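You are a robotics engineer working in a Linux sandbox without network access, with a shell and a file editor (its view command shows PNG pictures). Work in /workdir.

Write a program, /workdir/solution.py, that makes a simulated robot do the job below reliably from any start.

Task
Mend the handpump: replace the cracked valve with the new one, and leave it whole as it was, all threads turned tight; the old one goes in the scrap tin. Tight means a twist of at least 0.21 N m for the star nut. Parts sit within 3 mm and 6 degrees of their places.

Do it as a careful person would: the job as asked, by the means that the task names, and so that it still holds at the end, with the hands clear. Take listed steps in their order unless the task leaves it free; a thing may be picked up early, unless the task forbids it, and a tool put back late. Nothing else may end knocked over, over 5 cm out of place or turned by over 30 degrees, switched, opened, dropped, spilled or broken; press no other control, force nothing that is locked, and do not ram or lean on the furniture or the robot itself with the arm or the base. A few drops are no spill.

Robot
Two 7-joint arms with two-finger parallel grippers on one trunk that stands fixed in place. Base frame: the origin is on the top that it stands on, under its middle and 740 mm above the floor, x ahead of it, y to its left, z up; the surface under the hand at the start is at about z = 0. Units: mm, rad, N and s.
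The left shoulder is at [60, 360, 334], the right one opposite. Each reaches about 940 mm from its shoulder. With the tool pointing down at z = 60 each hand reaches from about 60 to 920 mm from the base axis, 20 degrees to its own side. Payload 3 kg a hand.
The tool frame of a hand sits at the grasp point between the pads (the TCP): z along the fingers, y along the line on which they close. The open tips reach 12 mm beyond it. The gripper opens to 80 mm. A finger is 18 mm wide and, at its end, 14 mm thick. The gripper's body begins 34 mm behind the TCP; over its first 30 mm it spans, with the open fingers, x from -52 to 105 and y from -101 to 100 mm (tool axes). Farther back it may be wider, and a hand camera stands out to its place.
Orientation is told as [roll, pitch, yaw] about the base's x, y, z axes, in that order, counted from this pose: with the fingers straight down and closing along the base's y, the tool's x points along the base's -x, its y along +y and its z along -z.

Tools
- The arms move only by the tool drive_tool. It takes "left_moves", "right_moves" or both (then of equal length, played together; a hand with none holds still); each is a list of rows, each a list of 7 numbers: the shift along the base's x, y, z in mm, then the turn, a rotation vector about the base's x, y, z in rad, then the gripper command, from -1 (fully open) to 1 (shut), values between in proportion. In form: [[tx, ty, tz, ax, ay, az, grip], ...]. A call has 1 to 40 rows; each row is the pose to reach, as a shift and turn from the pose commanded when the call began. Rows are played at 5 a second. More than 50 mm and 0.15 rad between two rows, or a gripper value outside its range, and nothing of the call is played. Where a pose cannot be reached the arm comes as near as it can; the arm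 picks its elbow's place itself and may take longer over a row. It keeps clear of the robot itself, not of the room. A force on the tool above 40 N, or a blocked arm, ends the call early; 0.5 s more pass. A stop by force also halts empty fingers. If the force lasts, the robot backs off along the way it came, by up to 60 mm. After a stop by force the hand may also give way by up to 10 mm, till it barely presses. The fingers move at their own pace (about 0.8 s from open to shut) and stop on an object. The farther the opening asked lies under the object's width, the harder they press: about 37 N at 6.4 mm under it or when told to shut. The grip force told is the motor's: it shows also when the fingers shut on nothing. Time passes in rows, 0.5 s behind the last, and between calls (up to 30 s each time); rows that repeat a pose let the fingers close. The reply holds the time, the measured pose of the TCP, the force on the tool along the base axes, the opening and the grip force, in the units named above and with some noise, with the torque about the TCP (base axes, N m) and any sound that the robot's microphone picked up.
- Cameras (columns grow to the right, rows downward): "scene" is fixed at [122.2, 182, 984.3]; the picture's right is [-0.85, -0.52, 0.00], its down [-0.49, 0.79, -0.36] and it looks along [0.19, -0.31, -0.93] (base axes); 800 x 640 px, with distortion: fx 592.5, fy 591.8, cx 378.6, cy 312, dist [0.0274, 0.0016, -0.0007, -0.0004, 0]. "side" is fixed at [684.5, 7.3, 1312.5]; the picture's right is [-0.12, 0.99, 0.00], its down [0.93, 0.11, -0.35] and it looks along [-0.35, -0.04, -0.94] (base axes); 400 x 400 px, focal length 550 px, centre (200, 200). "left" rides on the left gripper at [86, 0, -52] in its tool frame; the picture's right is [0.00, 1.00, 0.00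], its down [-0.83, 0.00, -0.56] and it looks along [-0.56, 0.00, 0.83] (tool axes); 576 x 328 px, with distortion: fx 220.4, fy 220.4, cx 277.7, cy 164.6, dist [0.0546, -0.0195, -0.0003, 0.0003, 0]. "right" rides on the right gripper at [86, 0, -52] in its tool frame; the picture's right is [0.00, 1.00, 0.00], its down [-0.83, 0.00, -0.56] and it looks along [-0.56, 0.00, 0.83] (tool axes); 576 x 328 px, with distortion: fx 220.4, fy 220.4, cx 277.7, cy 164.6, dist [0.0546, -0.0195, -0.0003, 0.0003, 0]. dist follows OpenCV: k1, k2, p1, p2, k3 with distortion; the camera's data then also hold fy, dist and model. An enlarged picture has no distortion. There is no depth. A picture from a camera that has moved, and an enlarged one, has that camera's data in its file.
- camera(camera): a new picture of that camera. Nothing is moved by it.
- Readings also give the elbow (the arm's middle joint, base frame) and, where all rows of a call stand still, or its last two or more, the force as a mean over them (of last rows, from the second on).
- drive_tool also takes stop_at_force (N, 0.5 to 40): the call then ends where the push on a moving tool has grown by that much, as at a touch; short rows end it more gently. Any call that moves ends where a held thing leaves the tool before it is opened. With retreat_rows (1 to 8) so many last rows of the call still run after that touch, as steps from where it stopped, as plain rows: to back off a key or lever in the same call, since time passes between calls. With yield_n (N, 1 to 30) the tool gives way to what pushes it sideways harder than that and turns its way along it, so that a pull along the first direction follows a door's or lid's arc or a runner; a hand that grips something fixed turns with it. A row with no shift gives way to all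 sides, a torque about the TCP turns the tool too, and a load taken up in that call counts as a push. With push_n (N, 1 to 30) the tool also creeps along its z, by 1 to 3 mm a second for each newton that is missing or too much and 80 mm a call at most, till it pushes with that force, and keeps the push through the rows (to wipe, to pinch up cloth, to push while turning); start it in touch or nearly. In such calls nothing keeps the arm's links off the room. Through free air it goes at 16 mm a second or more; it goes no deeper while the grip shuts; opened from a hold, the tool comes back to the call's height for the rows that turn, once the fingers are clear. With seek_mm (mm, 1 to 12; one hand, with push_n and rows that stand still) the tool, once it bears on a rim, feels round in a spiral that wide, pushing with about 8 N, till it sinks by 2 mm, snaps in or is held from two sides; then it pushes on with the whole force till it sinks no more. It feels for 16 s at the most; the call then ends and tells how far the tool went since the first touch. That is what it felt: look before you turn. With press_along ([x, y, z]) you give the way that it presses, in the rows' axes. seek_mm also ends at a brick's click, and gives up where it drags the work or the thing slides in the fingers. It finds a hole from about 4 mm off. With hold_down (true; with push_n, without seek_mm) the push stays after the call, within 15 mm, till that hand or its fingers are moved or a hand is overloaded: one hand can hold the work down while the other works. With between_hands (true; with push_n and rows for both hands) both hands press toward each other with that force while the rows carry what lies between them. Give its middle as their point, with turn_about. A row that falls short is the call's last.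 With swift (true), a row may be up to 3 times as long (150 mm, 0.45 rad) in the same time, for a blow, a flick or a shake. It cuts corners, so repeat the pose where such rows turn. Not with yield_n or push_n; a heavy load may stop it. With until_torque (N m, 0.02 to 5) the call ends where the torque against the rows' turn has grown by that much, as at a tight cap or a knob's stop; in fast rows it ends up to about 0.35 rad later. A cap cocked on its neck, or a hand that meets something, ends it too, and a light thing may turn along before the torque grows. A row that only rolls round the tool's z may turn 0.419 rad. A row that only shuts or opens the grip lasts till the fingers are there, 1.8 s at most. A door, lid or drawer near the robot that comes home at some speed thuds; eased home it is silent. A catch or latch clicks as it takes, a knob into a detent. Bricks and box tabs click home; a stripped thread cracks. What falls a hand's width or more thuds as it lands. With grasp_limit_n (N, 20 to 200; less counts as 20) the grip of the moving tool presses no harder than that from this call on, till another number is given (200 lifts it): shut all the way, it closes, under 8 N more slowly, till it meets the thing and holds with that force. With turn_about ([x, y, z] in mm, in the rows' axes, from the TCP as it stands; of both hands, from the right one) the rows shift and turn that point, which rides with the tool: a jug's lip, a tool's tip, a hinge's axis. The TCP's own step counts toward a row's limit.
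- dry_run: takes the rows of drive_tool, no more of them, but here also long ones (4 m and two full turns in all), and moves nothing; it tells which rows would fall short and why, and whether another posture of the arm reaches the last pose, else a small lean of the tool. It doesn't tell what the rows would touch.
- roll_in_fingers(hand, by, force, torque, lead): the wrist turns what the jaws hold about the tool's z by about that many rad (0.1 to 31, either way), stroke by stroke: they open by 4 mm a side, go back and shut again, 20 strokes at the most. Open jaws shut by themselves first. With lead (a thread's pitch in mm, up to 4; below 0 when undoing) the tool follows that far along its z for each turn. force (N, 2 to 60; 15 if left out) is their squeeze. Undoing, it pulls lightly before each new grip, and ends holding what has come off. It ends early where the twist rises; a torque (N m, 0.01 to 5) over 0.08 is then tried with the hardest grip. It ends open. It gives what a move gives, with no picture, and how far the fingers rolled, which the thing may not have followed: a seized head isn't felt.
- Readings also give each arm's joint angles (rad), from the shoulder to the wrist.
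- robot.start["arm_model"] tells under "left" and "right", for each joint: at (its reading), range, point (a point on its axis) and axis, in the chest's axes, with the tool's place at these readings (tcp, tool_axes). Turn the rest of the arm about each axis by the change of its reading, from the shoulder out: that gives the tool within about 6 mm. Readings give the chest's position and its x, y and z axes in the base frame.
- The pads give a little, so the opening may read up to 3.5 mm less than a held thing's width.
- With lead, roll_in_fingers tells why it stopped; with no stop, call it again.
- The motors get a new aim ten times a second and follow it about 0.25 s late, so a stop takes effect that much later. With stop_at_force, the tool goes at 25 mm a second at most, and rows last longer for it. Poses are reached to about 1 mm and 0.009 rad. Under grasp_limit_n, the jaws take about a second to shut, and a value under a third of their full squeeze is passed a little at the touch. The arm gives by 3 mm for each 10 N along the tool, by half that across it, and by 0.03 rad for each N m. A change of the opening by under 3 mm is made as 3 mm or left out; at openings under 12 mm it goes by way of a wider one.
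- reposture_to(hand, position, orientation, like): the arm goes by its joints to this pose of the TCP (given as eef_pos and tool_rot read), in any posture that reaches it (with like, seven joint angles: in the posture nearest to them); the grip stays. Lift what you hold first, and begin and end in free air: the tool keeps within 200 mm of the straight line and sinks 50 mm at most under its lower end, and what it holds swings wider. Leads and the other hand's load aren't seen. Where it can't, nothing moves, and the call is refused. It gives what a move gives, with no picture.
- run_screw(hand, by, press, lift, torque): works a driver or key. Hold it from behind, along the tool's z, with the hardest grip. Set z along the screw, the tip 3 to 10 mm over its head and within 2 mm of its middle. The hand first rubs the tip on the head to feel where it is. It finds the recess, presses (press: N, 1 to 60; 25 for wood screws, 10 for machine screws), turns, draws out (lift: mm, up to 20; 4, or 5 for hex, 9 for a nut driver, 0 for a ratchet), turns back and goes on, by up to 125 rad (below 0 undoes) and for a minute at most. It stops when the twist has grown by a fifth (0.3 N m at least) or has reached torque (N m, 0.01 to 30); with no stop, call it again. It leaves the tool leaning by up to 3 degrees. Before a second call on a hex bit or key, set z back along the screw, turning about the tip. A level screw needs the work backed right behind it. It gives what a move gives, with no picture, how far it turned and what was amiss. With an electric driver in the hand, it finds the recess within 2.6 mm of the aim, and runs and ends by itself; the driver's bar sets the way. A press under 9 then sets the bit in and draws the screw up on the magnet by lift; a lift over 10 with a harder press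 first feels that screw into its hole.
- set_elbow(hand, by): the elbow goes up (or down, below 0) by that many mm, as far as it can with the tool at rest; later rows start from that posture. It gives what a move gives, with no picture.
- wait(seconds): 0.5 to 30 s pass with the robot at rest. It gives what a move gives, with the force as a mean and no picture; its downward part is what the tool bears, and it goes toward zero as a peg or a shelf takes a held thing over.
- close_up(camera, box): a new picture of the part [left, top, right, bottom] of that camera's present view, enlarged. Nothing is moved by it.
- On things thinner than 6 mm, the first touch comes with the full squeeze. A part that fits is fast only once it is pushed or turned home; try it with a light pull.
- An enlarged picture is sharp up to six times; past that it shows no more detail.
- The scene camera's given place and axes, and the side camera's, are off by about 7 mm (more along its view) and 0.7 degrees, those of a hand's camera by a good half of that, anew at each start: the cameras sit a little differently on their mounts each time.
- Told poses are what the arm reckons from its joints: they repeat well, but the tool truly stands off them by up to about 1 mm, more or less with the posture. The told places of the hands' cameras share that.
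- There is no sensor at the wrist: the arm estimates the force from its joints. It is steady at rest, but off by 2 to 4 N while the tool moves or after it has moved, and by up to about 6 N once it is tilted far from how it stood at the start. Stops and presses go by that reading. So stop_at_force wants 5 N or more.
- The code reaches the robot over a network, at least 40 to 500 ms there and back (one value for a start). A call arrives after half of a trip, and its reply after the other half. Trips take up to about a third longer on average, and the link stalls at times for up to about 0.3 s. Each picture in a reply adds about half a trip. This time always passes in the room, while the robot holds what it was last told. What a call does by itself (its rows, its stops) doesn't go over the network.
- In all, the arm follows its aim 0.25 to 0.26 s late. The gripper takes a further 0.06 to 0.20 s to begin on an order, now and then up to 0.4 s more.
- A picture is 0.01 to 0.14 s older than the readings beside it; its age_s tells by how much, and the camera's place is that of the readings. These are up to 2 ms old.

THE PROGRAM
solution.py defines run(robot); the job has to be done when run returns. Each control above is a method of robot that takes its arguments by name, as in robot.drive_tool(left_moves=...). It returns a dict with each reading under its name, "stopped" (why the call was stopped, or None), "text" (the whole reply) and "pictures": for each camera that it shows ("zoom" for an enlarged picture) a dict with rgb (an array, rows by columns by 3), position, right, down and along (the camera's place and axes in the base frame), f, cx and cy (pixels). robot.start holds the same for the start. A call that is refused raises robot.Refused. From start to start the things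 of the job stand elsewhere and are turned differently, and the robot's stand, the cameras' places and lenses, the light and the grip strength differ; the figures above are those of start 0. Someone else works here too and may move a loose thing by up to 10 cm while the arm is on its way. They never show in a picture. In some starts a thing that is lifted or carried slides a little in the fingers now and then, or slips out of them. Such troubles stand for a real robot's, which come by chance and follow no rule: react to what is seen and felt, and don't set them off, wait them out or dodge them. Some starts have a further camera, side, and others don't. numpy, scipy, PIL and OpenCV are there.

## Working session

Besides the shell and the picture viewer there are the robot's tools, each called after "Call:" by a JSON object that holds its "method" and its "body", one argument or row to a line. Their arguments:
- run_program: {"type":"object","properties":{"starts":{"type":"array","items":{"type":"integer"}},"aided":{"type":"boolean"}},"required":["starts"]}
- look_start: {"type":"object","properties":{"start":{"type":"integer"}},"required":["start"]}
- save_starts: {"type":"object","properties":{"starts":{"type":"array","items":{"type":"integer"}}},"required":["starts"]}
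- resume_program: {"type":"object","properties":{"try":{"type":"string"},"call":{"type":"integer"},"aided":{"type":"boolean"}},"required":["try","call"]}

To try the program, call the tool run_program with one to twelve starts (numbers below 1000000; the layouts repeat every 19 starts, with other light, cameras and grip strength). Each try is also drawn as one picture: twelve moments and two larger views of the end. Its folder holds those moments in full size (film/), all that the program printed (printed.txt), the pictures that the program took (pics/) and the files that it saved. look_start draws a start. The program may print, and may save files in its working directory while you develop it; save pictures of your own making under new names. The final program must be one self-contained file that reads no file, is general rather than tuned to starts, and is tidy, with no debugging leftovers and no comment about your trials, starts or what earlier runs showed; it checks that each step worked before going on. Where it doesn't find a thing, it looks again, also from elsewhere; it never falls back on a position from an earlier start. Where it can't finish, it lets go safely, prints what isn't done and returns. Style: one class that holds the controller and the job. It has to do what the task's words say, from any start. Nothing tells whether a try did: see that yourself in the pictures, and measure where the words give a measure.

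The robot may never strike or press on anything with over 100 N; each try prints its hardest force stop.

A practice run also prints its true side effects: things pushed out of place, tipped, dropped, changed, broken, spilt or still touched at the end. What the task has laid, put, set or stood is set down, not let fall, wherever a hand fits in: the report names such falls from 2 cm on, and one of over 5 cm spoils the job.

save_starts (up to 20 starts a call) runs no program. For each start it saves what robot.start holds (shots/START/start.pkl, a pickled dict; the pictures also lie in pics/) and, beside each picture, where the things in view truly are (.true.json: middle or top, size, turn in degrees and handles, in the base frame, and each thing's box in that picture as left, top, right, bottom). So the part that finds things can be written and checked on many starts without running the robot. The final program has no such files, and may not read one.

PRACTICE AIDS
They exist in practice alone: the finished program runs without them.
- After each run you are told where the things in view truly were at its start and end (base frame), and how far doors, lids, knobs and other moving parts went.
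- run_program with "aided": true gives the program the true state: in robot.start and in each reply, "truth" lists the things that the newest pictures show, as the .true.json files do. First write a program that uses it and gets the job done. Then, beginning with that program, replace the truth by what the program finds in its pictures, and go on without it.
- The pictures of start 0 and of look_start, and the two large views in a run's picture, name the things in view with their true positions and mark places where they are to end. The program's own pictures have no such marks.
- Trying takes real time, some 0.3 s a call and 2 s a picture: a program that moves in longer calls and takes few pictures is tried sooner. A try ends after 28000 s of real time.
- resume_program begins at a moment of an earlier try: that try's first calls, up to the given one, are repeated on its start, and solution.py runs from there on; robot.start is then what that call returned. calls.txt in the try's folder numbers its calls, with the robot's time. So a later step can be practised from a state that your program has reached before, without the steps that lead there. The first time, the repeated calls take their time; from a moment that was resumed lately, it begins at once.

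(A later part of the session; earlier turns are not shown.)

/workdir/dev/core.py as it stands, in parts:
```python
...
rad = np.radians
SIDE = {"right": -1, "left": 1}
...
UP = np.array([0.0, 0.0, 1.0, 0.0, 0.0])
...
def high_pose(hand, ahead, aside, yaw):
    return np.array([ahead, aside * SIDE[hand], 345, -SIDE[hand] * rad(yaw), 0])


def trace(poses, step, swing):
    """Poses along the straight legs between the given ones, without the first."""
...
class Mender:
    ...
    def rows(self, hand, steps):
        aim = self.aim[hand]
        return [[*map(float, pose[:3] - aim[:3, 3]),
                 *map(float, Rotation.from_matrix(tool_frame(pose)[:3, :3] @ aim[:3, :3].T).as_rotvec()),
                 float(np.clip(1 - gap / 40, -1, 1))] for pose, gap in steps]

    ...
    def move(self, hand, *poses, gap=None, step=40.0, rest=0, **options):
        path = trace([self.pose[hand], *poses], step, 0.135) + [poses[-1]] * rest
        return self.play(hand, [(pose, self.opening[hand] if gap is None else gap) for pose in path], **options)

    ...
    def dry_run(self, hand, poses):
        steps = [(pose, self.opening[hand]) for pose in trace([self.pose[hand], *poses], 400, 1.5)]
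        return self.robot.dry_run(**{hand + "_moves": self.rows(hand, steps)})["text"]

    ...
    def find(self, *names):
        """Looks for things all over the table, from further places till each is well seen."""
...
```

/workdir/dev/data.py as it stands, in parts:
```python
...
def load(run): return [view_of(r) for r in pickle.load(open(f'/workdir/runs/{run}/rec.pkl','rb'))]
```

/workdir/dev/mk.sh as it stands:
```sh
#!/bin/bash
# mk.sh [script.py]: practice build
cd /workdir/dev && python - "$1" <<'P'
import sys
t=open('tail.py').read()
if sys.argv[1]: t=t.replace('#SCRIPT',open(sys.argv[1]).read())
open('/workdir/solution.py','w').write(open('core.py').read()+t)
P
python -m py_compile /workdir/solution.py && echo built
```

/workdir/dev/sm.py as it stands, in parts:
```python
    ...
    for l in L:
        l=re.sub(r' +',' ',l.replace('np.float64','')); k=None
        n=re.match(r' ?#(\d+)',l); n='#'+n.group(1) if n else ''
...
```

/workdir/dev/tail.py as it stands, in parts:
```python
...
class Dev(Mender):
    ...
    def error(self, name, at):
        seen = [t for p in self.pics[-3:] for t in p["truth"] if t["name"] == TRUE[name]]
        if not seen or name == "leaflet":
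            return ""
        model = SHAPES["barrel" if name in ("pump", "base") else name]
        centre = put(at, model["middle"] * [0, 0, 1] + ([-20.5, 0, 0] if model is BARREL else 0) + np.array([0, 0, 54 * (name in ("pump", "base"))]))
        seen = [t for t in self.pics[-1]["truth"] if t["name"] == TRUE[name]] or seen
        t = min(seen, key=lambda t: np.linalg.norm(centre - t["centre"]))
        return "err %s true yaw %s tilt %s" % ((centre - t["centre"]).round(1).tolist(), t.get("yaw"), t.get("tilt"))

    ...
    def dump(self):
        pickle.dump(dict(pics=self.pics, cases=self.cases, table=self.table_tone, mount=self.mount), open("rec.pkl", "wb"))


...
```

Call:
{"method": "run_program", "body": {
  "starts": [2,4,10,15,16,17,18,19],
  "aided": true
}}

```text
start 2: the program ran to its end; ended at 475 s after 205 calls; force stops 0; side effects: none; picture: runs/021_start2/film.png
truly, at the start (base frame, mm): new valve middle [43.0, 207.0, 11.0], turned -123.0 degrees; pump barrel middle [259.0, 50.0, 122.0], turned -90.0 degrees; star nut middle [278.0, 122.0, 72.0], turned -90.0 degrees; star nut middle [278.0, -22.0, 72.0], turned -90.0 degrees; pump scrap top [250.0, -150.0, 4.0], turned 158.0 degrees; leaflet middle [527.0, 95.0, 133.0], turned -100.0 degrees; scrap tin middle [250.0, -150.0, 15.0], turned 158.0 degrees; clay pot middle [578.0, -510.0, 43.0], turned -90.0 degrees
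truly, at the end (base frame, mm): new valve middle [43.0, 207.0, 11.0], turned -123.0 degrees; pump barrel middle [417.0, 155.0, 64.0], turned -65.0 degrees; star nut middle [334.0, 201.0, 8.0], turned -109.0 degrees; star nut middle [451.0, -181.0, 8.0], turned -90.0 degrees; cracked valve middle [278.0, 50.0, 61.0], turned -90.0 degrees; pump scrap top [250.0, -150.0, 4.0], turned 158.0 degrees; twine spool middle [598.0, 590.0, 36.0], turned -90.0 degrees; leaflet middle [558.0, 86.0, 133.0], turned -106.0 degrees

start 4: the program ran to its end; ended at 444 s after 194 calls; force stops 0; side effects: none; picture: runs/021_start4/film.png
truly, at the start (base frame, mm): new valve middle [152.0, 251.0, 11.0], turned 152.0 degrees; pump barrel middle [358.0, 50.0, 122.0], turned -90.0 degrees; star nut middle [378.0, 122.0, 72.0], turned -90.0 degrees; star nut middle [378.0, -22.0, 72.0], turned -90.0 degrees; pump scrap top [348.0, -165.0, 4.0], turned -68.0 degrees; leaflet middle [617.0, 188.0, 133.0], turned -101.0 degrees; twine spool middle [698.0, 590.0, 36.0], turned -90.0 degrees
truly, at the end (base frame, mm): new valve middle [152.0, 251.0, 11.0], turned 152.0 degrees; pump barrel middle [199.0, -6.0, 40.0], turned -75.0 degrees; star nut middle [411.0, 218.0, 8.0], turned -94.0 degrees; star nut middle [512.0, -80.0, 8.0], turned -121.0 degrees; cracked valve middle [378.0, 50.0, 61.0], turned -90.0 degrees; pump scrap top [348.0, -165.0, 4.0], turned -68.0 degrees; scrap tin middle [348.0, -165.0, 15.0], turned -68.0 degrees; clay pot middle [678.0, -510.0, 43.0], turned -90.0 degrees; leaflet middle [617.0, 188.0, 133.0], turned -101.0 degrees

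start 10: the program ran to its end; ended at 496 s after 197 calls; force stops 0; side effects: none; picture: runs/021_start10/film.png
truly, at the start (base frame, mm): new valve middle [233.0, 226.0, 11.0], turned -139.0 degrees; pump barrel middle [258.0, 50.0, 122.0], turned -90.0 degrees; star nut middle [278.0, 122.0, 72.0], turned -90.0 degrees; star nut middle [278.0, -22.0, 72.0], turned -90.0 degrees; cracked valve middle [278.0, 50.0, 61.0], turned -90.0 degrees; pump scrap top [281.0, -228.0, 4.0], turned -127.0 degrees; leaflet middle [486.0, 110.0, 133.0], turned -92.0 degrees; twine spool middle [598.0, 590.0, 36.0], turned -90.0 degrees; clay pot middle [578.0, -510.0, 43.0], turned -90.0 degrees; scrap tin middle [281.0, -228.0, 15.0], turned -127.0 degrees
truly, at the end (base frame, mm): new valve middle [233.0, 226.0, 11.0], turned -139.0 degrees; pump barrel middle [258.0, -55.0, 104.0], turned -105.0 degrees; star nut middle [392.0, 401.0, 8.0], turned -81.0 degrees; star nut middle [451.0, -180.0, 8.0], turned -80.0 degrees; cracked valve middle [277.0, 50.0, 61.0], turned -85.0 degrees; pump scrap top [281.0, -228.0, 4.0], turned -127.0 degrees; leaflet middle [486.0, 110.0, 133.0], turned -92.0 degrees; twine spool middle [598.0, 590.0, 36.0], turned -90.0 degrees; scrap tin middle [281.0, -228.0, 15.0], turned -127.0 degrees

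start 15: the program ran to its end; ended at 679 s after 284 calls; force stops 0; side effects: none; picture: runs/021_start15/film.png
truly, at the start (base frame, mm): new valve middle [405.0, 198.0, 11.0], turned 162.0 degrees; pump barrel middle [359.0, 50.0, 122.0], turned -90.0 degrees; star nut middle [378.0, 122.0, 72.0], turned -90.0 degrees; star nut middle [378.0, -22.0, 72.0], turned -90.0 degrees; cracked valve middle [378.0, 50.0, 61.0], turned -90.0 degrees; pump scrap top [433.0, -264.0, 4.0], turned -127.0 degrees; leaflet middle [654.0, 19.0, 133.0], turned -84.0 degrees; scrap tin middle [433.0, -264.0, 15.0], turned -127.0 degrees; twine spool middle [698.0, 590.0, 36.0], turned -90.0 degrees
truly, at the end (base frame, mm): new valve middle [378.0, 49.0, 61.0], turned 162.0 degrees; pump barrel middle [205.0, -73.0, 40.0], turned -20.0 degrees; star nut middle [470.0, 300.0, 8.0], turned -66.0 degrees; star nut middle [389.0, -100.0, 8.0], turned -18.0 degrees; cracked valve middle [433.0, -264.0, 15.0], turned -90.0 degrees; pump scrap top [433.0, -264.0, 4.0], turned -127.0 degrees; leaflet middle [654.0, 19.0, 133.0], turned -84.0 degrees; clay pot middle [678.0, -510.0, 43.0], turned -90.0 degrees; scrap tin middle [433.0, -264.0, 15.0], turned -127.0 degrees

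start 16: the program ran to its end; ended at 802 s after 373 calls; force stops 0; side effects: none; picture: runs/021_start16/film.png
truly, at the start (base frame, mm): new valve middle [359.0, 177.0, 11.0], turned 53.0 degrees; pump barrel middle [308.0, 0.0, 122.0], turned -90.0 degrees; star nut middle [328.0, 72.0, 72.0], turned -90.0 degrees; star nut middle [328.0, -72.0, 72.0], turned -90.0 degrees; pump scrap top [341.0, -154.0, 4.0], turned -6.0 degrees; leaflet middle [551.0, 101.0, 133.0], turned -84.0 degrees; scrap tin middle [341.0, -154.0, 15.0], turned -6.0 degrees; twine spool middle [648.0, 540.0, 36.0], turned -90.0 degrees; clay pot middle [628.0, -560.0, 43.0], turned -90.0 degrees
truly, at the end (base frame, mm): new valve middle [359.0, 177.0, 11.0], turned 53.0 degrees; pump barrel middle [310.0, 361.0, 53.0], turned -113.0 degrees; star nut middle [450.0, 380.0, 8.0], turned -59.0 degrees; star nut middle [490.0, -200.0, 8.0], turned -57.0 degrees; cracked valve middle [328.0, 0.0, 61.0], turned -90.0 degrees; pump scrap top [341.0, -154.0, 4.0], turned -6.0 degrees; clay pot middle [628.0, -560.0, 43.0], turned -90.0 degrees; twine spool middle [648.0, 540.0, 36.0], turned -90.0 degrees

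start 17: the program ran to its end; ended at 462 s after 197 calls; force stops 0; side effects: none; picture: runs/021_start17/film.png
truly, at the start (base frame, mm): new valve middle [423.0, 207.0, 11.0], turned 43.0 degrees; pump barrel middle [308.0, 100.0, 122.0], turned -90.0 degrees; star nut middle [328.0, 172.0, 72.0], turned -90.0 degrees; star nut middle [328.0, 28.0, 72.0], turned -90.0 degrees; cracked valve middle [328.0, 100.0, 61.0], turned -90.0 degrees; pump scrap top [246.0, -62.0, 4.0], turned -89.0 degrees; leaflet middle [601.0, 177.0, 133.0], turned -95.0 degrees; scrap tin middle [246.0, -62.0, 15.0], turned -89.0 degrees
truly, at the end (base frame, mm): new valve middle [423.0, 207.0, 11.0], turned 43.0 degrees; pump barrel middle [433.0, -59.0, 64.0], turned -92.0 degrees; star nut middle [390.0, 320.0, 8.0], turned -89.0 degrees; star nut middle [277.0, -249.0, 8.0], turned -43.0 degrees; cracked valve middle [328.0, 100.0, 61.0], turned -90.0 degrees; pump scrap top [246.0, -62.0, 4.0], turned -89.0 degrees; scrap tin middle [246.0, -62.0, 15.0], turned -89.0 degrees; leaflet middle [604.0, 179.0, 133.0], turned -94.0 degrees; twine spool middle [648.0, 640.0, 36.0], turned -90.0 degrees

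start 18: the program ran to its end; ended at 28 s after 18 calls; force stops 0; side effects: none; picture: runs/021_start18/film.png
truly, at the start (base frame, mm): new valve middle [268.0, 179.0, 11.0], turned -4.0 degrees; pump barrel middle [258.0, 50.0, 122.0], turned -90.0 degrees; star nut middle [278.0, 122.0, 72.0], turned -90.0 degrees; star nut middle [278.0, -22.0, 72.0], turned -90.0 degrees; cracked valve middle [278.0, 50.0, 61.0], turned -90.0 degrees; pump scrap top [340.0, -163.0, 4.0], turned -128.0 degrees; leaflet middle [557.0, 35.0, 133.0], turned -86.0 degrees; scrap tin middle [340.0, -163.0, 15.0], turned -128.0 degrees; clay pot middle [578.0, -510.0, 43.0], turned -90.0 degrees
truly, at the end (base frame, mm): new valve middle [268.0, 179.0, 11.0], turned -4.0 degrees; pump barrel middle [258.0, 50.0, 122.0], turned -90.0 degrees; star nut middle [278.0, 122.0, 72.0], turned -90.0 degrees; star nut middle [278.0, -22.0, 72.0], turned -90.0 degrees; cracked valve middle [278.0, 50.0, 61.0], turned -90.0 degrees; pump scrap top [340.0, -163.0, 4.0], turned -128.0 degrees; scrap tin middle [340.0, -163.0, 15.0], turned -128.0 degrees; leaflet middle [557.0, 35.0, 133.0], turned -86.0 degrees; clay pot middle [578.0, -510.0, 43.0], turned -90.0 degrees

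start 19: the program ran to its end; ended at 631 s after 323 calls; force stops 0; side effects: none; picture: runs/021_start19/film.png
truly, at the start (base frame, mm): new valve middle [228.0, 130.0, 11.0], turned -91.0 degrees; pump barrel middle [358.0, -50.0, 122.0], turned -90.0 degrees; star nut middle [378.0, 22.0, 72.0], turned -90.0 degrees; star nut middle [378.0, -122.0, 72.0], turned -90.0 degrees; pump scrap top [314.0, -205.0, 4.0], turned 117.0 degrees; leaflet middle [615.0, -1.0, 133.0], turned -90.0 degrees; scrap tin middle [314.0, -205.0, 15.0], turned 117.0 degrees
truly, at the end (base frame, mm): new valve middle [379.0, -50.0, 61.0], turned -101.0 degrees; pump barrel middle [184.0, 6.0, 53.0], turned -91.0 degrees; star nut middle [370.0, 118.0, 8.0], turned -87.0 degrees; star nut middle [450.0, -300.0, 8.0], turned -129.0 degrees; cracked valve middle [314.0, -206.0, 15.0], turned -90.0 degrees; pump scrap top [315.0, -207.0, 4.0], turned 116.0 degrees; clay pot middle [678.0, -610.0, 43.0], turned -90.0 degrees; twine spool middle [698.0, 490.0, 36.0], turned -90.0 degrees
```

```bash
cd /workdir/dev; cat > dl.py <<'E'
# dl.py RUN [from-pattern] [width] [max]: compact log from a pattern on
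import sys,re
L=[re.sub(r' +',' ',l.replace('np.float64','').replace('.0,',',').replace('.0]',']').replace('. ',' ').replace('.]',']')).strip() for l in open(f'/workdir/runs/{sys.argv[1]}/printed.txt') if l.strip()]
pat=sys.argv[2] if len(sys.argv)>2 else 'DROP'; w=int(sys.argv[3]) if len(sys.argv)>3 else 150; mx=int(sys.argv[4]) if len(sys.argv)>4 else 40
k=next((i for i,l in enumerate(L) if re.search(pat,l)),0); out=[];dry=0
for l in L[k:]:
    if l.startswith('dry:'): dry+=1; continue
    if l.startswith('cpu') and float(l.split()[1])<15: continue
    if re.search(r'travel \w+ \[ ?4\d\d -?\d00 345\]',l) or ('stop:' in l and 'touch' in l): continue
    l=l.replace('true yaw','y').replace("'",'')
    if 'rough' in l: l=l[:l.find(',',l.find(' s'))] if l.count(' s')>1 else l
    if dry: l='(dry %d) '%dry+l; dry=0
    if not out or out[-1]!=l[:w]: out.append(l[:w])
print('=====',sys.argv[1]); print('\n'.join(out[:mx]))
E
python dl.py 021_start18 . 150; for s in 2 4 10 17; do python dl.py 021_start$s DROP 150 12; done
```

```text
===== 021_start18
#1 t1 travel right [ 380 -300 345] [90 0] via []
#4 t6 travel left [380 300 345] [-90 0] via []
#8 t10 calibrate right [ 4.5 1.6 -5.8] [-0 -0.02 -0.08] shift [0 0 0]
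#8 t10 calibrate left [-1.9 -3.4 1.5] [0.03 0.04 0.09] shift [0 0 0]
#10 t10 rough pump [[277.4, 50.4, 0] h-0.2 s0.0]
#12 t10 exact pump 2 [280.2, 50.3, 0] h0.2 s0.0 share 0.56 err [1.7, 0.3, -0.5] y -90.0 tilt 0
#12 t10 rough leaflet [[468.4, 35.4, 0] h3.1 s0.0]
#14 t10 rough tin [[339.1, -159.9, 0] h51.5 s0.0
#16 t10 exact tin 2 [338.2, -158.6, 0] h-128.1 s0.0 share 0.84 err [-1.8, 4.4, 0] y -128.0 tilt 0
#16 t10 rough new valve [[695.8, -378, 36.2] h45.8 s60.5
#18 t10 exact new valve 1 [704.7, -371.8, 25.9] h66.6 s52.7 share 0.15 err [428.4, -551.2, 21.3] y -4.0 tilt 0
FAILED Traceback (most recent call last):
File "solution.py", line 1562, in run
script(job)
~~~~~~^^^^^
File "solution.py", line 1551, in script
if not attempt(text, act):
~~~~~~~^^^^^^^^^^^
File "solution.py", line 1540, in attempt
act()
~~~^^
File "solution.py", line 860, in survey
self.find("tin", "new valve")
~~~~~~~~~^^^^^^^^^^^^^^^^^^^^
File "solution.py", line 822, in find
fits += [(share, at)] * (share > 0.45)
~~~~~~~~~~~~~~^~~~~~~~~~~~~~~~
TypeError: cant multiply sequence by non-int of type numpy.bool
#18 t10 end
===== 021_start2
#187 t433 DROP barrel right [304 166 209] to [350 360 136]
Trouble: dropped.
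#195 t444 rough barrel [[451.8, 193.4, 111.6] h-17.1 s124.4]
#197 t444 exact barrel 2 [355, 133.5, 41.1] h103.0 s86.9 share 0.80 err [1, 0.4, 0.4] y -65.0 tilt 87
Trouble: no hand can take the barrel.
#199 t444 rough barrel [[463.4, 166.1, 46.1] h-78.9 s90.3]
#201 t444 exact barrel 2 [355.1, 133.6, 41.6] h103.7 s87.1 share 0.70 err [1, 0.8, 0.7] y -65.0 tilt 87
Trouble: no hand can take the barrel.
#203 t444 rough barrel [[441.3, 164, 72.1] h-30.3 s101.6]
#205 t444 exact barrel 2 [349.7, 132.4, 42.6] h106.2 s87.9 share 0.43 err [-3.3, -2.4, 0.6] y -65.0 tilt 87
FAILED Traceback (most recent call last):
File "solution.py", line 1562, in run
===== 021_start4
#184 t429 DROP barrel left [361 41 208] to [ 150 -100 134]
Trouble: dropped.
#192 t440 rough barrel [[201.1, 7.7, 37.3] h-73.6 s60.8]
#194 t440 exact barrel 2 [200.2, 4.5, 38.1] h-80.2 s59.8 share 0.22 err [38, -21.7, 49] y -75.0 tilt 111
FAILED Traceback (most recent call last):
File "solution.py", line 1562, in run
script(job)
~~~~~~^^^^^
File "solution.py", line 1551, in script
if not attempt(text, act):
~~~~~~~^^^^^^^^^^^
File "solution.py", line 1540, in attempt
===== 021_start10
#187 t477 DROP barrel right [300 6 215] to [ 489 -340 135]
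Trouble: dropped.
#195 t490 rough barrel [[273.3, -38.8, 38] h-9.9 s26.1
#197 t490 exact barrel 2 [276.4, -25.1, 42.7] h-22.0 s30.2 share 0.60 err [-0.7, 3.5, 1.3] y -105.0 tilt 30
FAILED Traceback (most recent call last):
File "solution.py", line 1562, in run
script(job)
~~~~~~^^^^^
File "solution.py", line 1551, in script
if not attempt(text, act):
~~~~~~~^^^^^^^^^^^
File "solution.py", line 1540, in attempt
===== 021_start17
#187 t444 DROP barrel right [374 2 210] to [ 490 -240 136]
Trouble: dropped.
#195 t456 rough barrel [[367, -48.2, 42.8] h50.6 s85.2]
#197 t456 exact barrel 2 [368.5, -51.9, 41.6] h55.2 s85.1 share 0.57 err [0.8, 0.8, 3.6] y -92.0 tilt 87
FAILED Traceback (most recent call last):
File "solution.py", line 1562, in run
script(job)
~~~~~~^^^^^
File "solution.py", line 1551, in script
if not attempt(text, act):
~~~~~~~^^^^^^^^^^^
File "solution.py", line 1540, in attempt
```

```bash
cd /workdir/dev; python - <<'E'
s=open('core.py').read()
s=s.replace("""                    fits += [(share, at)] * (share > 0.45)
""","""                    if share > 0.45:
                        fits.append((share, at))
""")
open('core.py','w').write(s)
E
python dl.py 021_start15 DROP 140 45 | grep -v "^File\|~~"; python dl.py 021_start16 DROP 140 50| grep -v "^File\|~~";  python dl.py 021_start19 DROP 140 50| grep -v "^File\|~~"
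```

```text
===== 021_start15
#185 t489 DROP barrel left [324 -55 209] to [ 271 -160 136]
Trouble: dropped.
#193 t503 rough barrel [[298.8, -55.5, 7.8] h176.7 s10.5]
#195 t503 exact barrel 2 [297.9, -59.1, 4.7] h-3.4 s7.4 share 0.78 err [-1.7, 0.5, -0.8] y -93.0 tilt 7
#196 t503 travel left [285 -63 185] [-178 0] via [[297, -109, 300]]
#199 t521 confirm barrel True [298.2, -58.8, 4.7] h-3.5 s7.2 [0.82, 0.82] err [-1.1, 0.5, -0.6] y -93.0 tilt 7
#201 t523 confirm barrel True [298.3, -58.8, 5.1] h-3.6 s7.2 [0.8, 0.81] err [-1, 0.6, -0.3] y -93.0 tilt 7
#205 t534 load barrel [298.2, -62.5, 114.9] h-3.8 s6.8 moved [-0 -0.1 -0.7] [0.85, 0.74, 0.84, 0.76] err [-1.1, 0.5, 0.6] y -94.0 tilt 7
#206 t534 travel left [ 271 -160 136] [-174 7] via [[286, -63, 226]]
#208 t538 load barrel [270.3, -160.1, 23.5] h-0.1 s0.2 moved [-0 -0 0] [0.84, 0.76, 0.85, 0.78] err [-1.5, 0.9, 1] y -90.0 tilt 1
#211 t545 touch_down high 1.2 [0.1, 2, -4]
#216 t551 confirm barrel True [271.3, -160.3, 0] h0.2 s0.0 [0.82, 0.82] err [-1.2, 0.6, -0.5] y -90.0 tilt 0
Done: barrel aside (42 calls)
#219 t557 travel right [378 50 180] [90 0] via [[441, -500, 345]]
#222 t563 confirm old valve True [378, 50.3, 50] h0.1 s0.0 [0.66, 0.65] err [0, 0.3, -0.5] y -90.0 tilt 0
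#224 t566 confirm old valve True [378.4, 50.4, 50] h0.1 s0.0 [0.71, 0.72] err [0.4, 0.4, -0.5] y -90.0 tilt 0
#228 t575 load old valve [379.2, 50.6, 92.9] h0.1 s0.1 moved [ 0.1 0.7 -0.6] [0.89, 0.9, 0.88, 0.87] err [1.2, 1.5, -0.6] y -90.0 tilt 0
#229 t575 travel right [ 434 -264 85] [90 -0] via [[379, 50, 114], [412, -138, 180]]
#231 t580 confirm tin True [432.7, -262.6, 0] h53.9 s0.0 [0.63, 0.71] err [-0.3, 1.4, 0] y -127.0 tilt 0
#232 t580 load old valve [433.3, -262.1, 64.1] h0.1 s0.4 moved [-0.1 0 0 ] [0.86, 0.86, 0.85, 0.84] err [0.3, 1.9, -0.4] y -90.0 tilt 1
#235 t590 touch_down high -0.9 [0.5, 0.1, -0.3]
#240 t596 confirm old valve True [433.1, -263.5, 3.5] h-3.3 s0.0 [0.92, 0.93] err [0.1, 0.5, -1] y -90.0 tilt 0
Done: putting the cracked valve in the tin (24 calls)
#241 t596 travel right [404 197 130] [105 0] via [[433, -264, 119], [415, 13, 130]]
#244 t602 confirm new valve True [405.6, 198.2, 0] h45.2 s0.0 [0.81, 0.81] err [0.6, 0.2, -0.5] y 162.0 tilt 0
#246 t605 confirm new valve True [405.6, 198.3, 0] h45.2 s0.0 [0.81, 0.81] err [0.6, 0.3, -0.5] y 162.0 tilt 0
#250 t614 load new valve [404.8, 199.2, 42.9] h45.1 s0.0 moved [-0.5 1.4 -0.7] [0.84, 0.87, 0.85, 0.87] err [0.8, 2.2, -0.6] y 162.0 tilt 0
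#251 t614 travel right [379 49 115] [105 0] via [[405, 198, 64], [395, 138, 180]]
#253 t618 load new valve [378.6, 51, 94.6] h45.1 s0.0 moved [ 0 0.1 -0.1] [0.86, 0.86, 0.85, 0.85] err [0.6, 1.9, -0.9] y 162.0 tilt 0
#256 t626 touch_down high -0.6 [0.9, 0.3, 0.5]
#261 t632 confirm new valve True [378.1, 49.3, 50.6] h44.5 s0.0 [0.85, 0.66] err [0.1, 0.3, 0.1] y 162.0 tilt 0
Done: seating the new valve (21 calls)
#264 t638 travel left [ 271 -160 182] [-180 0] via [[440, 500, 345]]
#267 t646 confirm barrel True [271.8, -160, 0] h0.3 s0.0 [0.8, 0.8] err [-0.7, 0.9, -0.5] y -90.0 tilt 0
#269 t649 confirm barrel True [271.9, -160.1, 0] h0.2 s0.0 [0.78, 0.79] err [-0.6, 0.8, -0.5] y -90.0 tilt 0
#273 t657 load barrel [271.3, -159.8, 43.4] h0.2 s0.2 moved [-1.2 0.1 -0.7] [0.74, 0.71, 0.7, 0.72] err [-1.5, 1.1, -1.1] y -90.0 tilt 0
#274 t657 DROP barrel left [347 -13 210] to [380 50 210]
Trouble: dropped.
#282 t672 rough barrel [[174.5, -81.6, 42.2] h-20.3 s79.6]
#284 t672 exact barrel 2 [205.6, -66.4, 29.4] h-38.6 s44.7 share 0.13 err [34.4, 3, 51.2] y -20.0 tilt 111
FAILED Traceback (most recent call last):
script(job)
===== 021_start16
#186 t487 DROP barrel right [250 60 198] to [171 120 136]
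Trouble: dropped.
#194 t501 rough barrel [[178.3, 73.8, 38.3] h162.0 s63.8]
#196 t501 exact barrel 2 [175.5, 70.1, 35.9] h-5.3 s61.2 share 0.77 err [0.2, 0.6, -2.2] y -112.0 tilt 61
#198 t501 travel right [153 82 126] [151 25] via [[202, 96, 281]]
#201 t520 confirm barrel True [175.3, 69.3, 36.3] h-2.7 s60.9 [0.86, 0.72] err [0.3, 0.2, -1.2] y -112.0 tilt 61
#203 t522 confirm barrel True [175.5, 69.6, 36.6] h-1.3 s60.9 [0.88, 0.6] err [0.3, 0.2, -0.9] y -112.0 tilt 61
#207 t533 load barrel [175, 70.9, 147.4] h-1.3 s61.0 moved [-1.2 0.7 0.3] [0.99, 0.94, 0.99, 0.98] err [-0.6, 0.8, -1.2] y -112.0 tilt 61
#208 t533 travel right [311 342 85] [150 25] via [[154, 83, 168]]
#210 t538 load barrel [329.8, 330.2, 63.6] h-2.4 s60.9 moved [-1.5 0.4 -0.9] [0.94, 0.95, 0.98, 0.96] err [-2.1, 1.3, -2] y -113.0 tilt 61
#213 t545 touch_down high -5.2 [1.1, -0.3, -5.2]
#218 t551 confirm barrel True [334.8, 329.6, 36.4] h-1.8 s60.9 [0.85, 0.6] err [-0.1, -0.2, -1] y -113.0 tilt 61
#220 t551 travel right [313 343 127] [150 25] via [[313, 341, 151]]
#223 t557 confirm barrel True [334.3, 329.6, 36.2] h-2.1 s60.7 [0.82, 0.68] err [-0.6, -0.2, -1.1] y -113.0 tilt 61
#225 t559 confirm barrel True [334.5, 329.7, 36.5] h-1.6 s60.9 [0.83, 0.59] err [-0.4, -0.2, -0.9] y -113.0 tilt 61
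#229 t570 load barrel [333.2, 329.8, 146.2] h-1.7 s61.0 moved [-1.4 0.3 -0.8] [0.98, 0.96, 0.97, 0.97] err [-0.7, 0.2, -1.4] y -113.0 tilt 6
#230 t570 travel right [331 343 86] [150 25] via [[312, 343, 167]]
#232 t574 load barrel [351.8, 330.5, 65] h-1.4 s60.8 moved [-0.2 0 0.1] [0.98, 0.97, 0.98, 0.97] err [-1.2, 0.3, -1.3] y -112.0 tilt 61
#235 t581 touch_down high -5.0 [0.7, 2, -6.2]
#240 t587 confirm barrel True [353.3, 330.7, 36.2] h-0.7 s60.9 [0.88, 0.59] err [-0.1, -0.2, -1.2] y -112.0 tilt 61
#242 t587 travel right [307 357 142] [151 35] via [[331, 343, 152]]
#245 t593 confirm barrel True [351.8, 331.5, 34.5] h-3.5 s59.9 [0.87, 0.88] err [-1.1, 0.9, -1.8] y -112.0 tilt 61
#247 t595 confirm barrel True [353.6, 330.6, 36.4] h-1.1 s60.8 [0.85, 0.66] err [0.2, -0.3, -1] y -112.0 tilt 61
#251 t606 load barrel [353.5, 330.1, 146.4] h-1.2 s60.7 moved [-0.1 -0.3 -0.3] [1, 0.37, 0.99, 0.44] err [0.2, -0.7, 0.1] y -112.0 tilt 61
#252 t606 travel right [306 357 101] [150 35] via [[307, 357, 183]]
#254 t610 load barrel [351.8, 330, 64.2] h-1.6 s60.6 moved [-0 -0.2 0.1] [0.99, 0.35, 0.99, 0.28] err [-0.3, -0.4, 0] y -112.0 tilt 61
#257 t617 touch_down high -4.5 [0.6, 2.2, -3.1]
#262 t623 confirm barrel True [350.3, 332.2, 35.3] h-3.4 s60.5 [0.81, 0.75] err [-1.4, 1.4, -1.7] y -113.0 tilt 61
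#264 t623 travel right [304 359 142] [150 35] via [[305, 357, 168]]
#267 t629 confirm barrel True [350.2, 332.3, 34.3] h-4.4 s59.5 [0.86, 0.85] err [-1.3, 1.4, -1.6] y -113.0 tilt 61
#269 t631 confirm barrel True [352.3, 331.2, 36.5] h-1.5 s60.8 [0.84, 0.67] err [0.2, -0.1, -0.8] y -113.0 tilt 61
#273 t642 load barrel [351.9, 330.7, 146.2] h-1.6 s60.6 moved [ 0.2 -0.4 -0.4] [0.99, 0.38, 0.99, 0.42] err [0, -0.4, 0.1] y -113.0 tilt 61
#274 t642 travel right [326 377 101] [150 35] via [[305, 358, 183]]
#276 t646 load barrel [372, 349.4, 64.4] h-1.6 s60.6 moved [-0 -0.2 0.1] [0.97, 0.38, 0.98, 0.27] err [0, -0.6, 0.3] y -113.0 tilt 61
#279 t653 touch_down high -4.0 [1.1, 1, -2.7]
#284 t659 confirm barrel True [371.1, 352.7, 35.5] h-2.8 s60.4 [0.84, 0.75] err [-1.8, 1.5, -1.4] y -112.0 tilt 61
#286 t659 travel right [325 379 142] [150 35] via [[326, 378, 168]]
#289 t665 confirm barrel True [370.7, 352.9, 34.3] h-4.1 s59.6 [0.88, 0.88] err [-2, 1.7, -1.6] y -112.0 tilt 61
#291 t667 confirm barrel True [372.9, 352.3, 36.6] h-1.1 s60.8 [0.86, 0.85] err [-0.4, 0.4, -0.8] y -112.0 tilt 61
#295 t677 load barrel [372.2, 350.7, 146.9] h-1.7 s60.7 moved [ 0.1 -0.5 0.8] [1, 0.39, 1, 0.35] err [0.3, -0.3, -0.3] y -113.0 tilt 61
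#296 t677 travel right [306 357 100] [150 35] via [[326, 378, 182]]
#298 t681 load barrel [351.8, 329.8, 65.1] h-1.2 s60.8 moved [-0 -0.3 0.2] [1, 0.38, 1, 0.24] err [-0.3, -0.6, -0.3] y -112.0 tilt 61
#301 t688 touch_down high -3.2 [0.7, 1.8, -2.7]
#306 t694 confirm barrel True [351.2, 333.3, 35.5] h-2.6 s60.3 [0.82, 0.76] err [-1.9, 0.8, -1.3] y -112.0 tilt 61
#308 t694 travel right [305 360 142] [150 35] via [[306, 359, 167]]
#311 t700 confirm barrel True [351.1, 333.5, 34.3] h-4.0 s59.5 [0.85, 0.85] err [-1.7, 1.1, -1.5] y -112.0 tilt 61
#313 t703 confirm barrel True [353.4, 332.4, 36.7] h-0.7 s60.8 [0.82, 0.67] err [-0, -0.6, -0.6] y -112.0 tilt 61
#317 t714 load barrel [352.7, 331.4, 147] h-1.1 s60.7 moved [ 0.2 -0.5 0.2] [0.99, 0.36, 0.99, 0.45] err [0.5, -0, -0.2] y -112.0 tilt 61
#318 t714 travel right [326 398 100] [150 35] via [[306, 359, 183]]
#320 t717 load barrel [372.3, 369.7, 64.3] h-1.1 s60.7 moved [-0 -0.3 0.2] [0.99, 0.36, 1, 0.15] err [0.2, -0.8, 0] y -112.0 tilt 61
===== 021_start19
#185 t422 DROP barrel right [376 -24 210] to [350 280 136]
Trouble: dropped.
#193 t433 rough barrel [[381.1, -49, 55.7] h0.6 s2.6]
#195 t433 exact barrel 2 [380.1, -47.5, 57.2] h-0.4 s0.0 share 0.69 err [0.6, 2.7, 2.7] y -90.0 tilt 0
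#196 t433 travel right [380 -47 239] [180 0] via [[369, 50, 330]]
#199 t451 confirm barrel True [381.2, -48.4, 56.3] h-0.1 s0.0 [0.74, 0.74] err [1.7, 1.7, 1.8] y -90.0 tilt 0
#201 t453 confirm barrel True [380.4, -48.5, 54.8] h0.1 s0.0 [0.72, 0.68] err [0.9, 1.4, 0.4] y -90.0 tilt 0
#205 t460 load barrel [379, -49, 99.4] h0.3 s0.0 moved [-1.2 -0.1 0.2] [0.77, 0.72, 0.79, 0.79] err [-0.5, 0.9, 0.9] y -90.0 tilt 0
#206 t460 travel right [351 280 135] [180 -0] via [[380, -49, 211], [363, 148, 211]]
#208 t465 load barrel [348.4, 280.1, 23.2] h-0.3 s0.0 moved [-1.7 -0.1 -0.8] [0.77, 0.79, 0.78, 0.79] err [-2.1, 1.2, -0.2] y -91.0 tilt 0
#211 t470 touch_down high -0.1 [0, 2.1, -5.3]
#216 t474 confirm barrel True [351.2, 280.8, 0] h0.2 s0.0 [0.8, 0.81] err [-2.3, 1.7, -0.5] y -90.0 tilt 0
Done: barrel aside (44 calls)
#219 t480 travel left [378 -49 180] [-90 0] via [[439, 500, 345]]
#222 t485 confirm old valve True [377.7, -47.8, 50] h0.1 s0.0 [0.68, 0.63] err [-0.3, 2.2, -0.5] y -90.0 tilt 0
#224 t487 confirm old valve True [378, -47.7, 50] h0.1 s0.0 [0.71, 0.72] err [-0, 2.3, -0.5] y -90.0 tilt 0
#228 t494 load old valve [378.8, -48.1, 94.9] h0.1 s0.3 moved [ 0.2 -0.4 0.8] [0.92, 0.92, 0.91, 0.92] err [0.8, 1.9, 0.4] y -90.0 tilt 0
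#229 t494 travel left [ 314 -201 83] [-90 0] via [[379, -48, 114], [270, -124, 98]]
#231 t497 confirm tin True [314.1, -201.9, 0] h116.4 s0.0 [0.82, 0.73] err [0.1, 3.1, 0] y 117.0 tilt 0
#232 t497 load old valve [314.3, -201.2, 63.5] h0.0 s0.1 moved [-0.1 -0 0 ] [0.92, 0.92, 0.92, 0.92] err [0.3, 1.8, -0] y -90.0 tilt 0
#235 t504 touch_down high 0.1 [-0.9, 0.5, 1.3]
#240 t508 confirm old valve True [313.8, -202.8, 4.2] h0.7 s0.0 [0.93, 0.93] err [-0.2, 2.2, -0.3] y -90.0 tilt 0
Done: putting the cracked valve in the tin (24 calls)
#243 t514 travel right [227 137 133] [115 0] via [[440, -500, 345]]
#246 t520 confirm new valve True [227.4, 132.4, -0] h-173.2 s0.0 [0.92, 0.93] err [-0.6, 2.4, -0.5] y -91.0 tilt 0
#248 t521 confirm new valve True [227.7, 132, 0] h-173.2 s0.0 [0.87, 0.87] err [-0.3, 2, -0.5] y -91.0 tilt 0
#252 t528 load new valve [226.9, 133.1, 43.6] h-173.4 s0.0 moved [-0.5 0.9 -0.6] [0.9, 0.93, 0.89, 0.88] err [-1.1, 3.1, -0.9] y -91.0 tilt 
#253 t528 travel right [379 -50 115] [105 0] via [[227, 132, 64], [270, -19, 88]]
#255 t532 load new valve [378.7, -48.2, 93.5] h177.1 s0.1 moved [ 0.1 0.1 -0.1] [0.88, 0.9, 0.89, 0.91] err [-0.3, 2.8, -1] y -101.0 tilt 1
#258 t538 touch_down high -0.8 [-1, -0.5, 0.3]
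#263 t542 confirm new valve True [379, -49.6, 51.2] h177.0 s0.0 [0.86, 0.6] err [1, 1.4, 0.7] y -101.0 tilt 0
Done: seating the new valve (23 calls)
#264 t542 travel right [351 281 182] [180 0] via [[379, -49, 165]]
#267 t547 confirm barrel True [350.9, 280.8, 0] h0.2 s0.0 [0.82, 0.81] err [-2.6, 1.7, -0.5] y -90.0 tilt 0
#269 t548 confirm barrel True [351.1, 280.8, 0] h0.2 s0.0 [0.81, 0.81] err [-2.4, 1.7, -0.5] y -90.0 tilt 0
#273 t555 load barrel [351.3, 280.9, 43.6] h0.3 s0.4 moved [ 0.6 0.4 -0.7] [0.71, 0.72, 0.76, 0.77] err [-2.6, 1.6, -1] y -90.0 tilt 0
#274 t555 DROP barrel right [375 0 210] to [379 -49 210]
Trouble: dropped.
#282 t568 rough barrel [[252.1, 4.9, 36.5] h26.6 s56.2]
#284 t568 exact barrel 2 [253.7, 1.7, 38.2] h19.9 s61.1 share 0.77 err [0.1, 0.5, 0.5] y -92.0 tilt 61
#286 t568 travel right [227 6 129] [171 15] via [[379, -49, 330]]
#289 t586 confirm barrel True [251.1, 2.2, 34.7] h18.2 s59.5 [0.84, 0.82] err [-2.1, 1.1, -1.1] y -92.0 tilt 61
#291 t587 confirm barrel True [252.5, 2.1, 36.1] h19.1 s60.3 [0.79, 0.75] err [-1, 0.8, -0.6] y -92.0 tilt 61
#295 t596 load barrel [253.2, 0.8, 147.9] h19.4 s60.4 moved [ 1 -0.1 1.5] [0.92, 0.95, 0.95, 0.62] err [-0.3, 0.4, 1.1] y -92.0 tilt 61
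Trouble: there is no way to put down the barrel.
#296 t596 load barrel [253.7, 0.7, 148] h19.4 s60.4 moved [ 0.5 -0.1 0.1] [0.92, 0.81, 0.95, 0.67] err [0.2, 0.2, 1.2] y -92.0 tilt 61
Trouble: there is no way to put down the barrel.
#297 t596 load barrel [253.4, 0.7, 148] h19.4 s60.4 moved [-0.2 -0 -0 ] [0.9, 0.94, 0.92, 0.64] err [-0.1, 0.2, 1.1] y -92.0 tilt 61
Trouble: there is no way to put down the barrel.
#298 t596 load barrel [253.2, 0.7, 147.9] h19.4 s60.4 moved [-0.2 0.1 -0 ] [0.91, 0.94, 0.92, 0.64] err [-0.3, 0.3, 1.1] y -92.0 tilt 61
```

```bash
cd /workdir/dev; python - <<'E'
import pickle,numpy as np
s=pickle.load(open('/workdir/shots/0/start.pkl','rb'))
m=s['arm_model']['right']
print(type(m), m.keys() if isinstance(m,dict) else '')
for k,v in m.items():
    if isinstance(v,list) and isinstance(v[0],dict):
        for j in v: print(j)
    else: print(k,v)
print([j['range'] for j in s['arm_model']['left']['joints']])
E
cat s_probe.py; grep -h "dry:" ../runs/021_start19/printed.txt | sort | uniq -c | sort -rn | head -8
```

```text
<class 'dict'> dict_keys(['at', 'range', 'point', 'axis', 'slides', 'tcp', 'tool_axes'])
at [0.07051, -0.10699, 0.06091, 2.16142, 0.00908, 1.08751, 0.12985]
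range [[-2.86234, 2.86234], [-1.72788, 1.72788], [-2.86234, 2.86234], [0.10472, 3.03687], [-2.86234, 2.86234], [-0.57596, 3.12414], [-3.64774, 2.07694]]
point [[60.0, -360.0, 0.0], [60.0, -360.0, 0.0], [26.4, -362.4, 314.2], [107.7, -351.6, 323.0], [482.8, -302.8, 217.4], [482.8, -302.8, 217.4], [570.0, -291.6, 110.3]]
axis [[0.0, 0.0, 1.0], [-0.0704, 0.9975, 0.0], [-0.1065, -0.0075, 0.9943], [-0.1307, 0.9914, -0.0065], [0.878, 0.1127, -0.4652], [-0.1265, 0.992, 0.0016], [-0.0008, 0.0015, -1.0]]
slides [False, False, False, False, False, False, False]
tcp [569.9, -291.4, 10.3]
tool_axes [[-1.0, 0.0031, 0.0008], [0.0031, 1.0, 0.0015], [-0.0008, 0.0015, -1.0]]
import re
def script(job):
    r=job.robot.r
    for hand in SIDE:
        job.move(hand, job.pose[hand] + UP * max(0, 345 - job.pose[hand][2]), gap=80)
        job.move(hand, high_pose(hand,440,500,60))
    P=np.array([43,207,14.5])
    for hand in SIDE:
        mid=np.array([330,150 if hand=="right" else 250,250,-SIDE[hand]*rad(90),0])
        job.move(hand,mid)
        print(hand, job.now[hand+"_joint angles"], job.now[hand+"_elbow"])
        texts={}
        for tilt in range(-60,61,15):
            line=""
            for yaw in range(-240,241,15) if hand=="left" else range(-120,271,15):
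                pose=pad_pose(P,rad(yaw),rad(tilt))
                a=pose.copy(); a[:3]=mid[:3]
                try:
                    t=job.dry_run(hand,[a,pose+110*UP,pose])
                except Exception as e:
                    t="refused "+str(e)
                c="#" if "every row is in reach" in t else "R" if "refused" in t else "b" if "body" in t else "o" if "other arm" in t else "." 
                if "another posture" in t: c=c.upper() if c!="." else "+"
                texts.setdefault(re.sub(r"[-\d.,]+ ?","",t),(yaw,tilt,t))
                line+=c
            print("%4d"%tilt,line)
        for v in texts.values(): print(v)
        job.move(hand, high_pose(hand,440,500,60))
    print(r.start["arm_model"])Traceback (most recent call last):
  File "<stdin>", line 9, in <module>
KeyError: 'joints'
```

```bash
cd /workdir/dev; cat > s_reach.py <<'E'
def script(job):
    r=job.robot.r
    for hand in SIDE:
        job.move(hand, job.pose[hand] + UP * max(0, 345 - job.pose[hand][2]), gap=80)
        job.move(hand, high_pose(hand,440,500,60))
    rng=np.random.default_rng(int(job.now["left_eef_pos"][0]*100+r.start["left_eef_pos"][1]*10))
    out=[]
    for hand in SIDE:
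        for k in range(350):
            p=np.array([rng.uniform(150,520),rng.uniform(-450,450),rng.uniform(40,130)])
            az=np.arctan2(p[1]-360*SIDE[hand],p[0]-60)
            pose=np.array([*p,az-SIDE[hand]*np.pi/4+rng.uniform(-3.0,3.0),rad(rng.uniform(-80,60))])
            steps=[(q,80) for q in trace([job.pose[hand],pose+100*UP,pose],400,1.5)]
            t=r.dry_run(**{hand+"_moves":job.rows(hand,steps)})["text"]
            out.append((hand,pose,t))
    pickle.dump(out,open("reach.pkl","wb"))
E
./mk.sh s_reach.py
```

```text
built
```

Call:
{"method": "run_program", "body": {
  "starts": [0,1,3],
  "aided": true
}}

```text
start 0: the program ran to its end; ended at 63 s after 704 calls; force stops 0; side effects: none; picture: runs/022_start0/film.png
truly, at the start (base frame, mm): new valve middle [228.0, 130.0, 11.0], turned -91.0 degrees; pump barrel middle [358.0, -50.0, 122.0], turned -90.0 degrees; star nut middle [378.0, 22.0, 72.0], turned -90.0 degrees; star nut middle [378.0, -122.0, 72.0], turned -90.0 degrees; cracked valve middle [378.0, -50.0, 61.0], turned -90.0 degrees; pump scrap top [314.0, -205.0, 4.0], turned 117.0 degrees; leaflet middle [615.0, 0.0, 133.0], turned -90.0 degrees; scrap tin middle [314.0, -205.0, 15.0], turned 117.0 degrees
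truly, at the end (base frame, mm): new valve middle [228.0, 130.0, 11.0], turned -91.0 degrees; pump barrel middle [358.0, -50.0, 122.0], turned -90.0 degrees; star nut middle [378.0, 22.0, 72.0], turned -90.0 degrees; star nut middle [378.0, -122.0, 72.0], turned -90.0 degrees; cracked valve middle [378.0, -50.0, 61.0], turned -90.0 degrees; pump scrap top [314.0, -205.0, 4.0], turned 117.0 degrees; clay pot middle [678.0, -610.0, 43.0], turned -90.0 degrees; twine spool middle [698.0, 490.0, 36.0], turned -90.0 degrees

start 1: the program ran to its end; ended at 106 s after 704 calls; force stops 0; side effects: none; picture: runs/022_start1/film.png
truly, at the start (base frame, mm): new valve middle [275.0, 189.0, 11.0], turned 95.0 degrees; pump barrel middle [258.0, 50.0, 122.0], turned -90.0 degrees; star nut middle [278.0, 122.0, 72.0], turned -90.0 degrees; star nut middle [278.0, -22.0, 72.0], turned -90.0 degrees; cracked valve middle [278.0, 50.0, 61.0], turned -90.0 degrees; pump scrap top [251.0, -158.0, 4.0], turned -3.0 degrees; leaflet middle [542.0, -10.0, 133.0], turned -85.0 degrees; twine spool middle [598.0, 590.0, 36.0], turned -90.0 degrees; scrap tin middle [251.0, -158.0, 15.0], turned -3.0 degrees
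truly, at the end (base frame, mm): new valve middle [275.0, 189.0, 11.0], turned 95.0 degrees; pump barrel middle [258.0, 50.0, 122.0], turned -90.0 degrees; star nut middle [278.0, 122.0, 72.0], turned -90.0 degrees; star nut middle [278.0, -22.0, 72.0], turned -90.0 degrees; cracked valve middle [278.0, 50.0, 61.0], turned -90.0 degrees; pump scrap top [251.0, -158.0, 4.0], turned -3.0 degrees; clay pot middle [578.0, -510.0, 43.0], turned -90.0 degrees; twine spool middle [598.0, 590.0, 36.0], turned -90.0 degrees

start 3: the program ran to its end; ended at 116 s after 704 calls; force stops 0; side effects: none; picture: runs/022_start3/film.png
truly, at the start (base frame, mm): new valve middle [209.0, 155.0, 11.0], turned 101.0 degrees; pump barrel middle [358.0, 100.0, 122.0], turned -90.0 degrees; star nut middle [378.0, 172.0, 72.0], turned -90.0 degrees; star nut middle [378.0, 28.0, 72.0], turned -90.0 degrees; cracked valve middle [378.0, 100.0, 61.0], turned -90.0 degrees; pump scrap top [373.0, -108.0, 4.0], turned 34.0 degrees; leaflet middle [655.0, -31.0, 133.0], turned -95.0 degrees; scrap tin middle [373.0, -108.0, 15.0], turned 34.0 degrees; twine spool middle [698.0, 640.0, 36.0], turned -90.0 degrees
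truly, at the end (base frame, mm): new valve middle [209.0, 155.0, 11.0], turned 101.0 degrees; pump barrel middle [358.0, 100.0, 122.0], turned -90.0 degrees; star nut middle [378.0, 172.0, 72.0], turned -90.0 degrees; star nut middle [378.0, 28.0, 72.0], turned -90.0 degrees; cracked valve middle [378.0, 100.0, 61.0], turned -90.0 degrees; pump scrap top [373.0, -108.0, 4.0], turned 34.0 degrees; clay pot middle [678.0, -460.0, 43.0], turned -90.0 degrees; twine spool middle [698.0, 640.0, 36.0], turned -90.0 degrees
```

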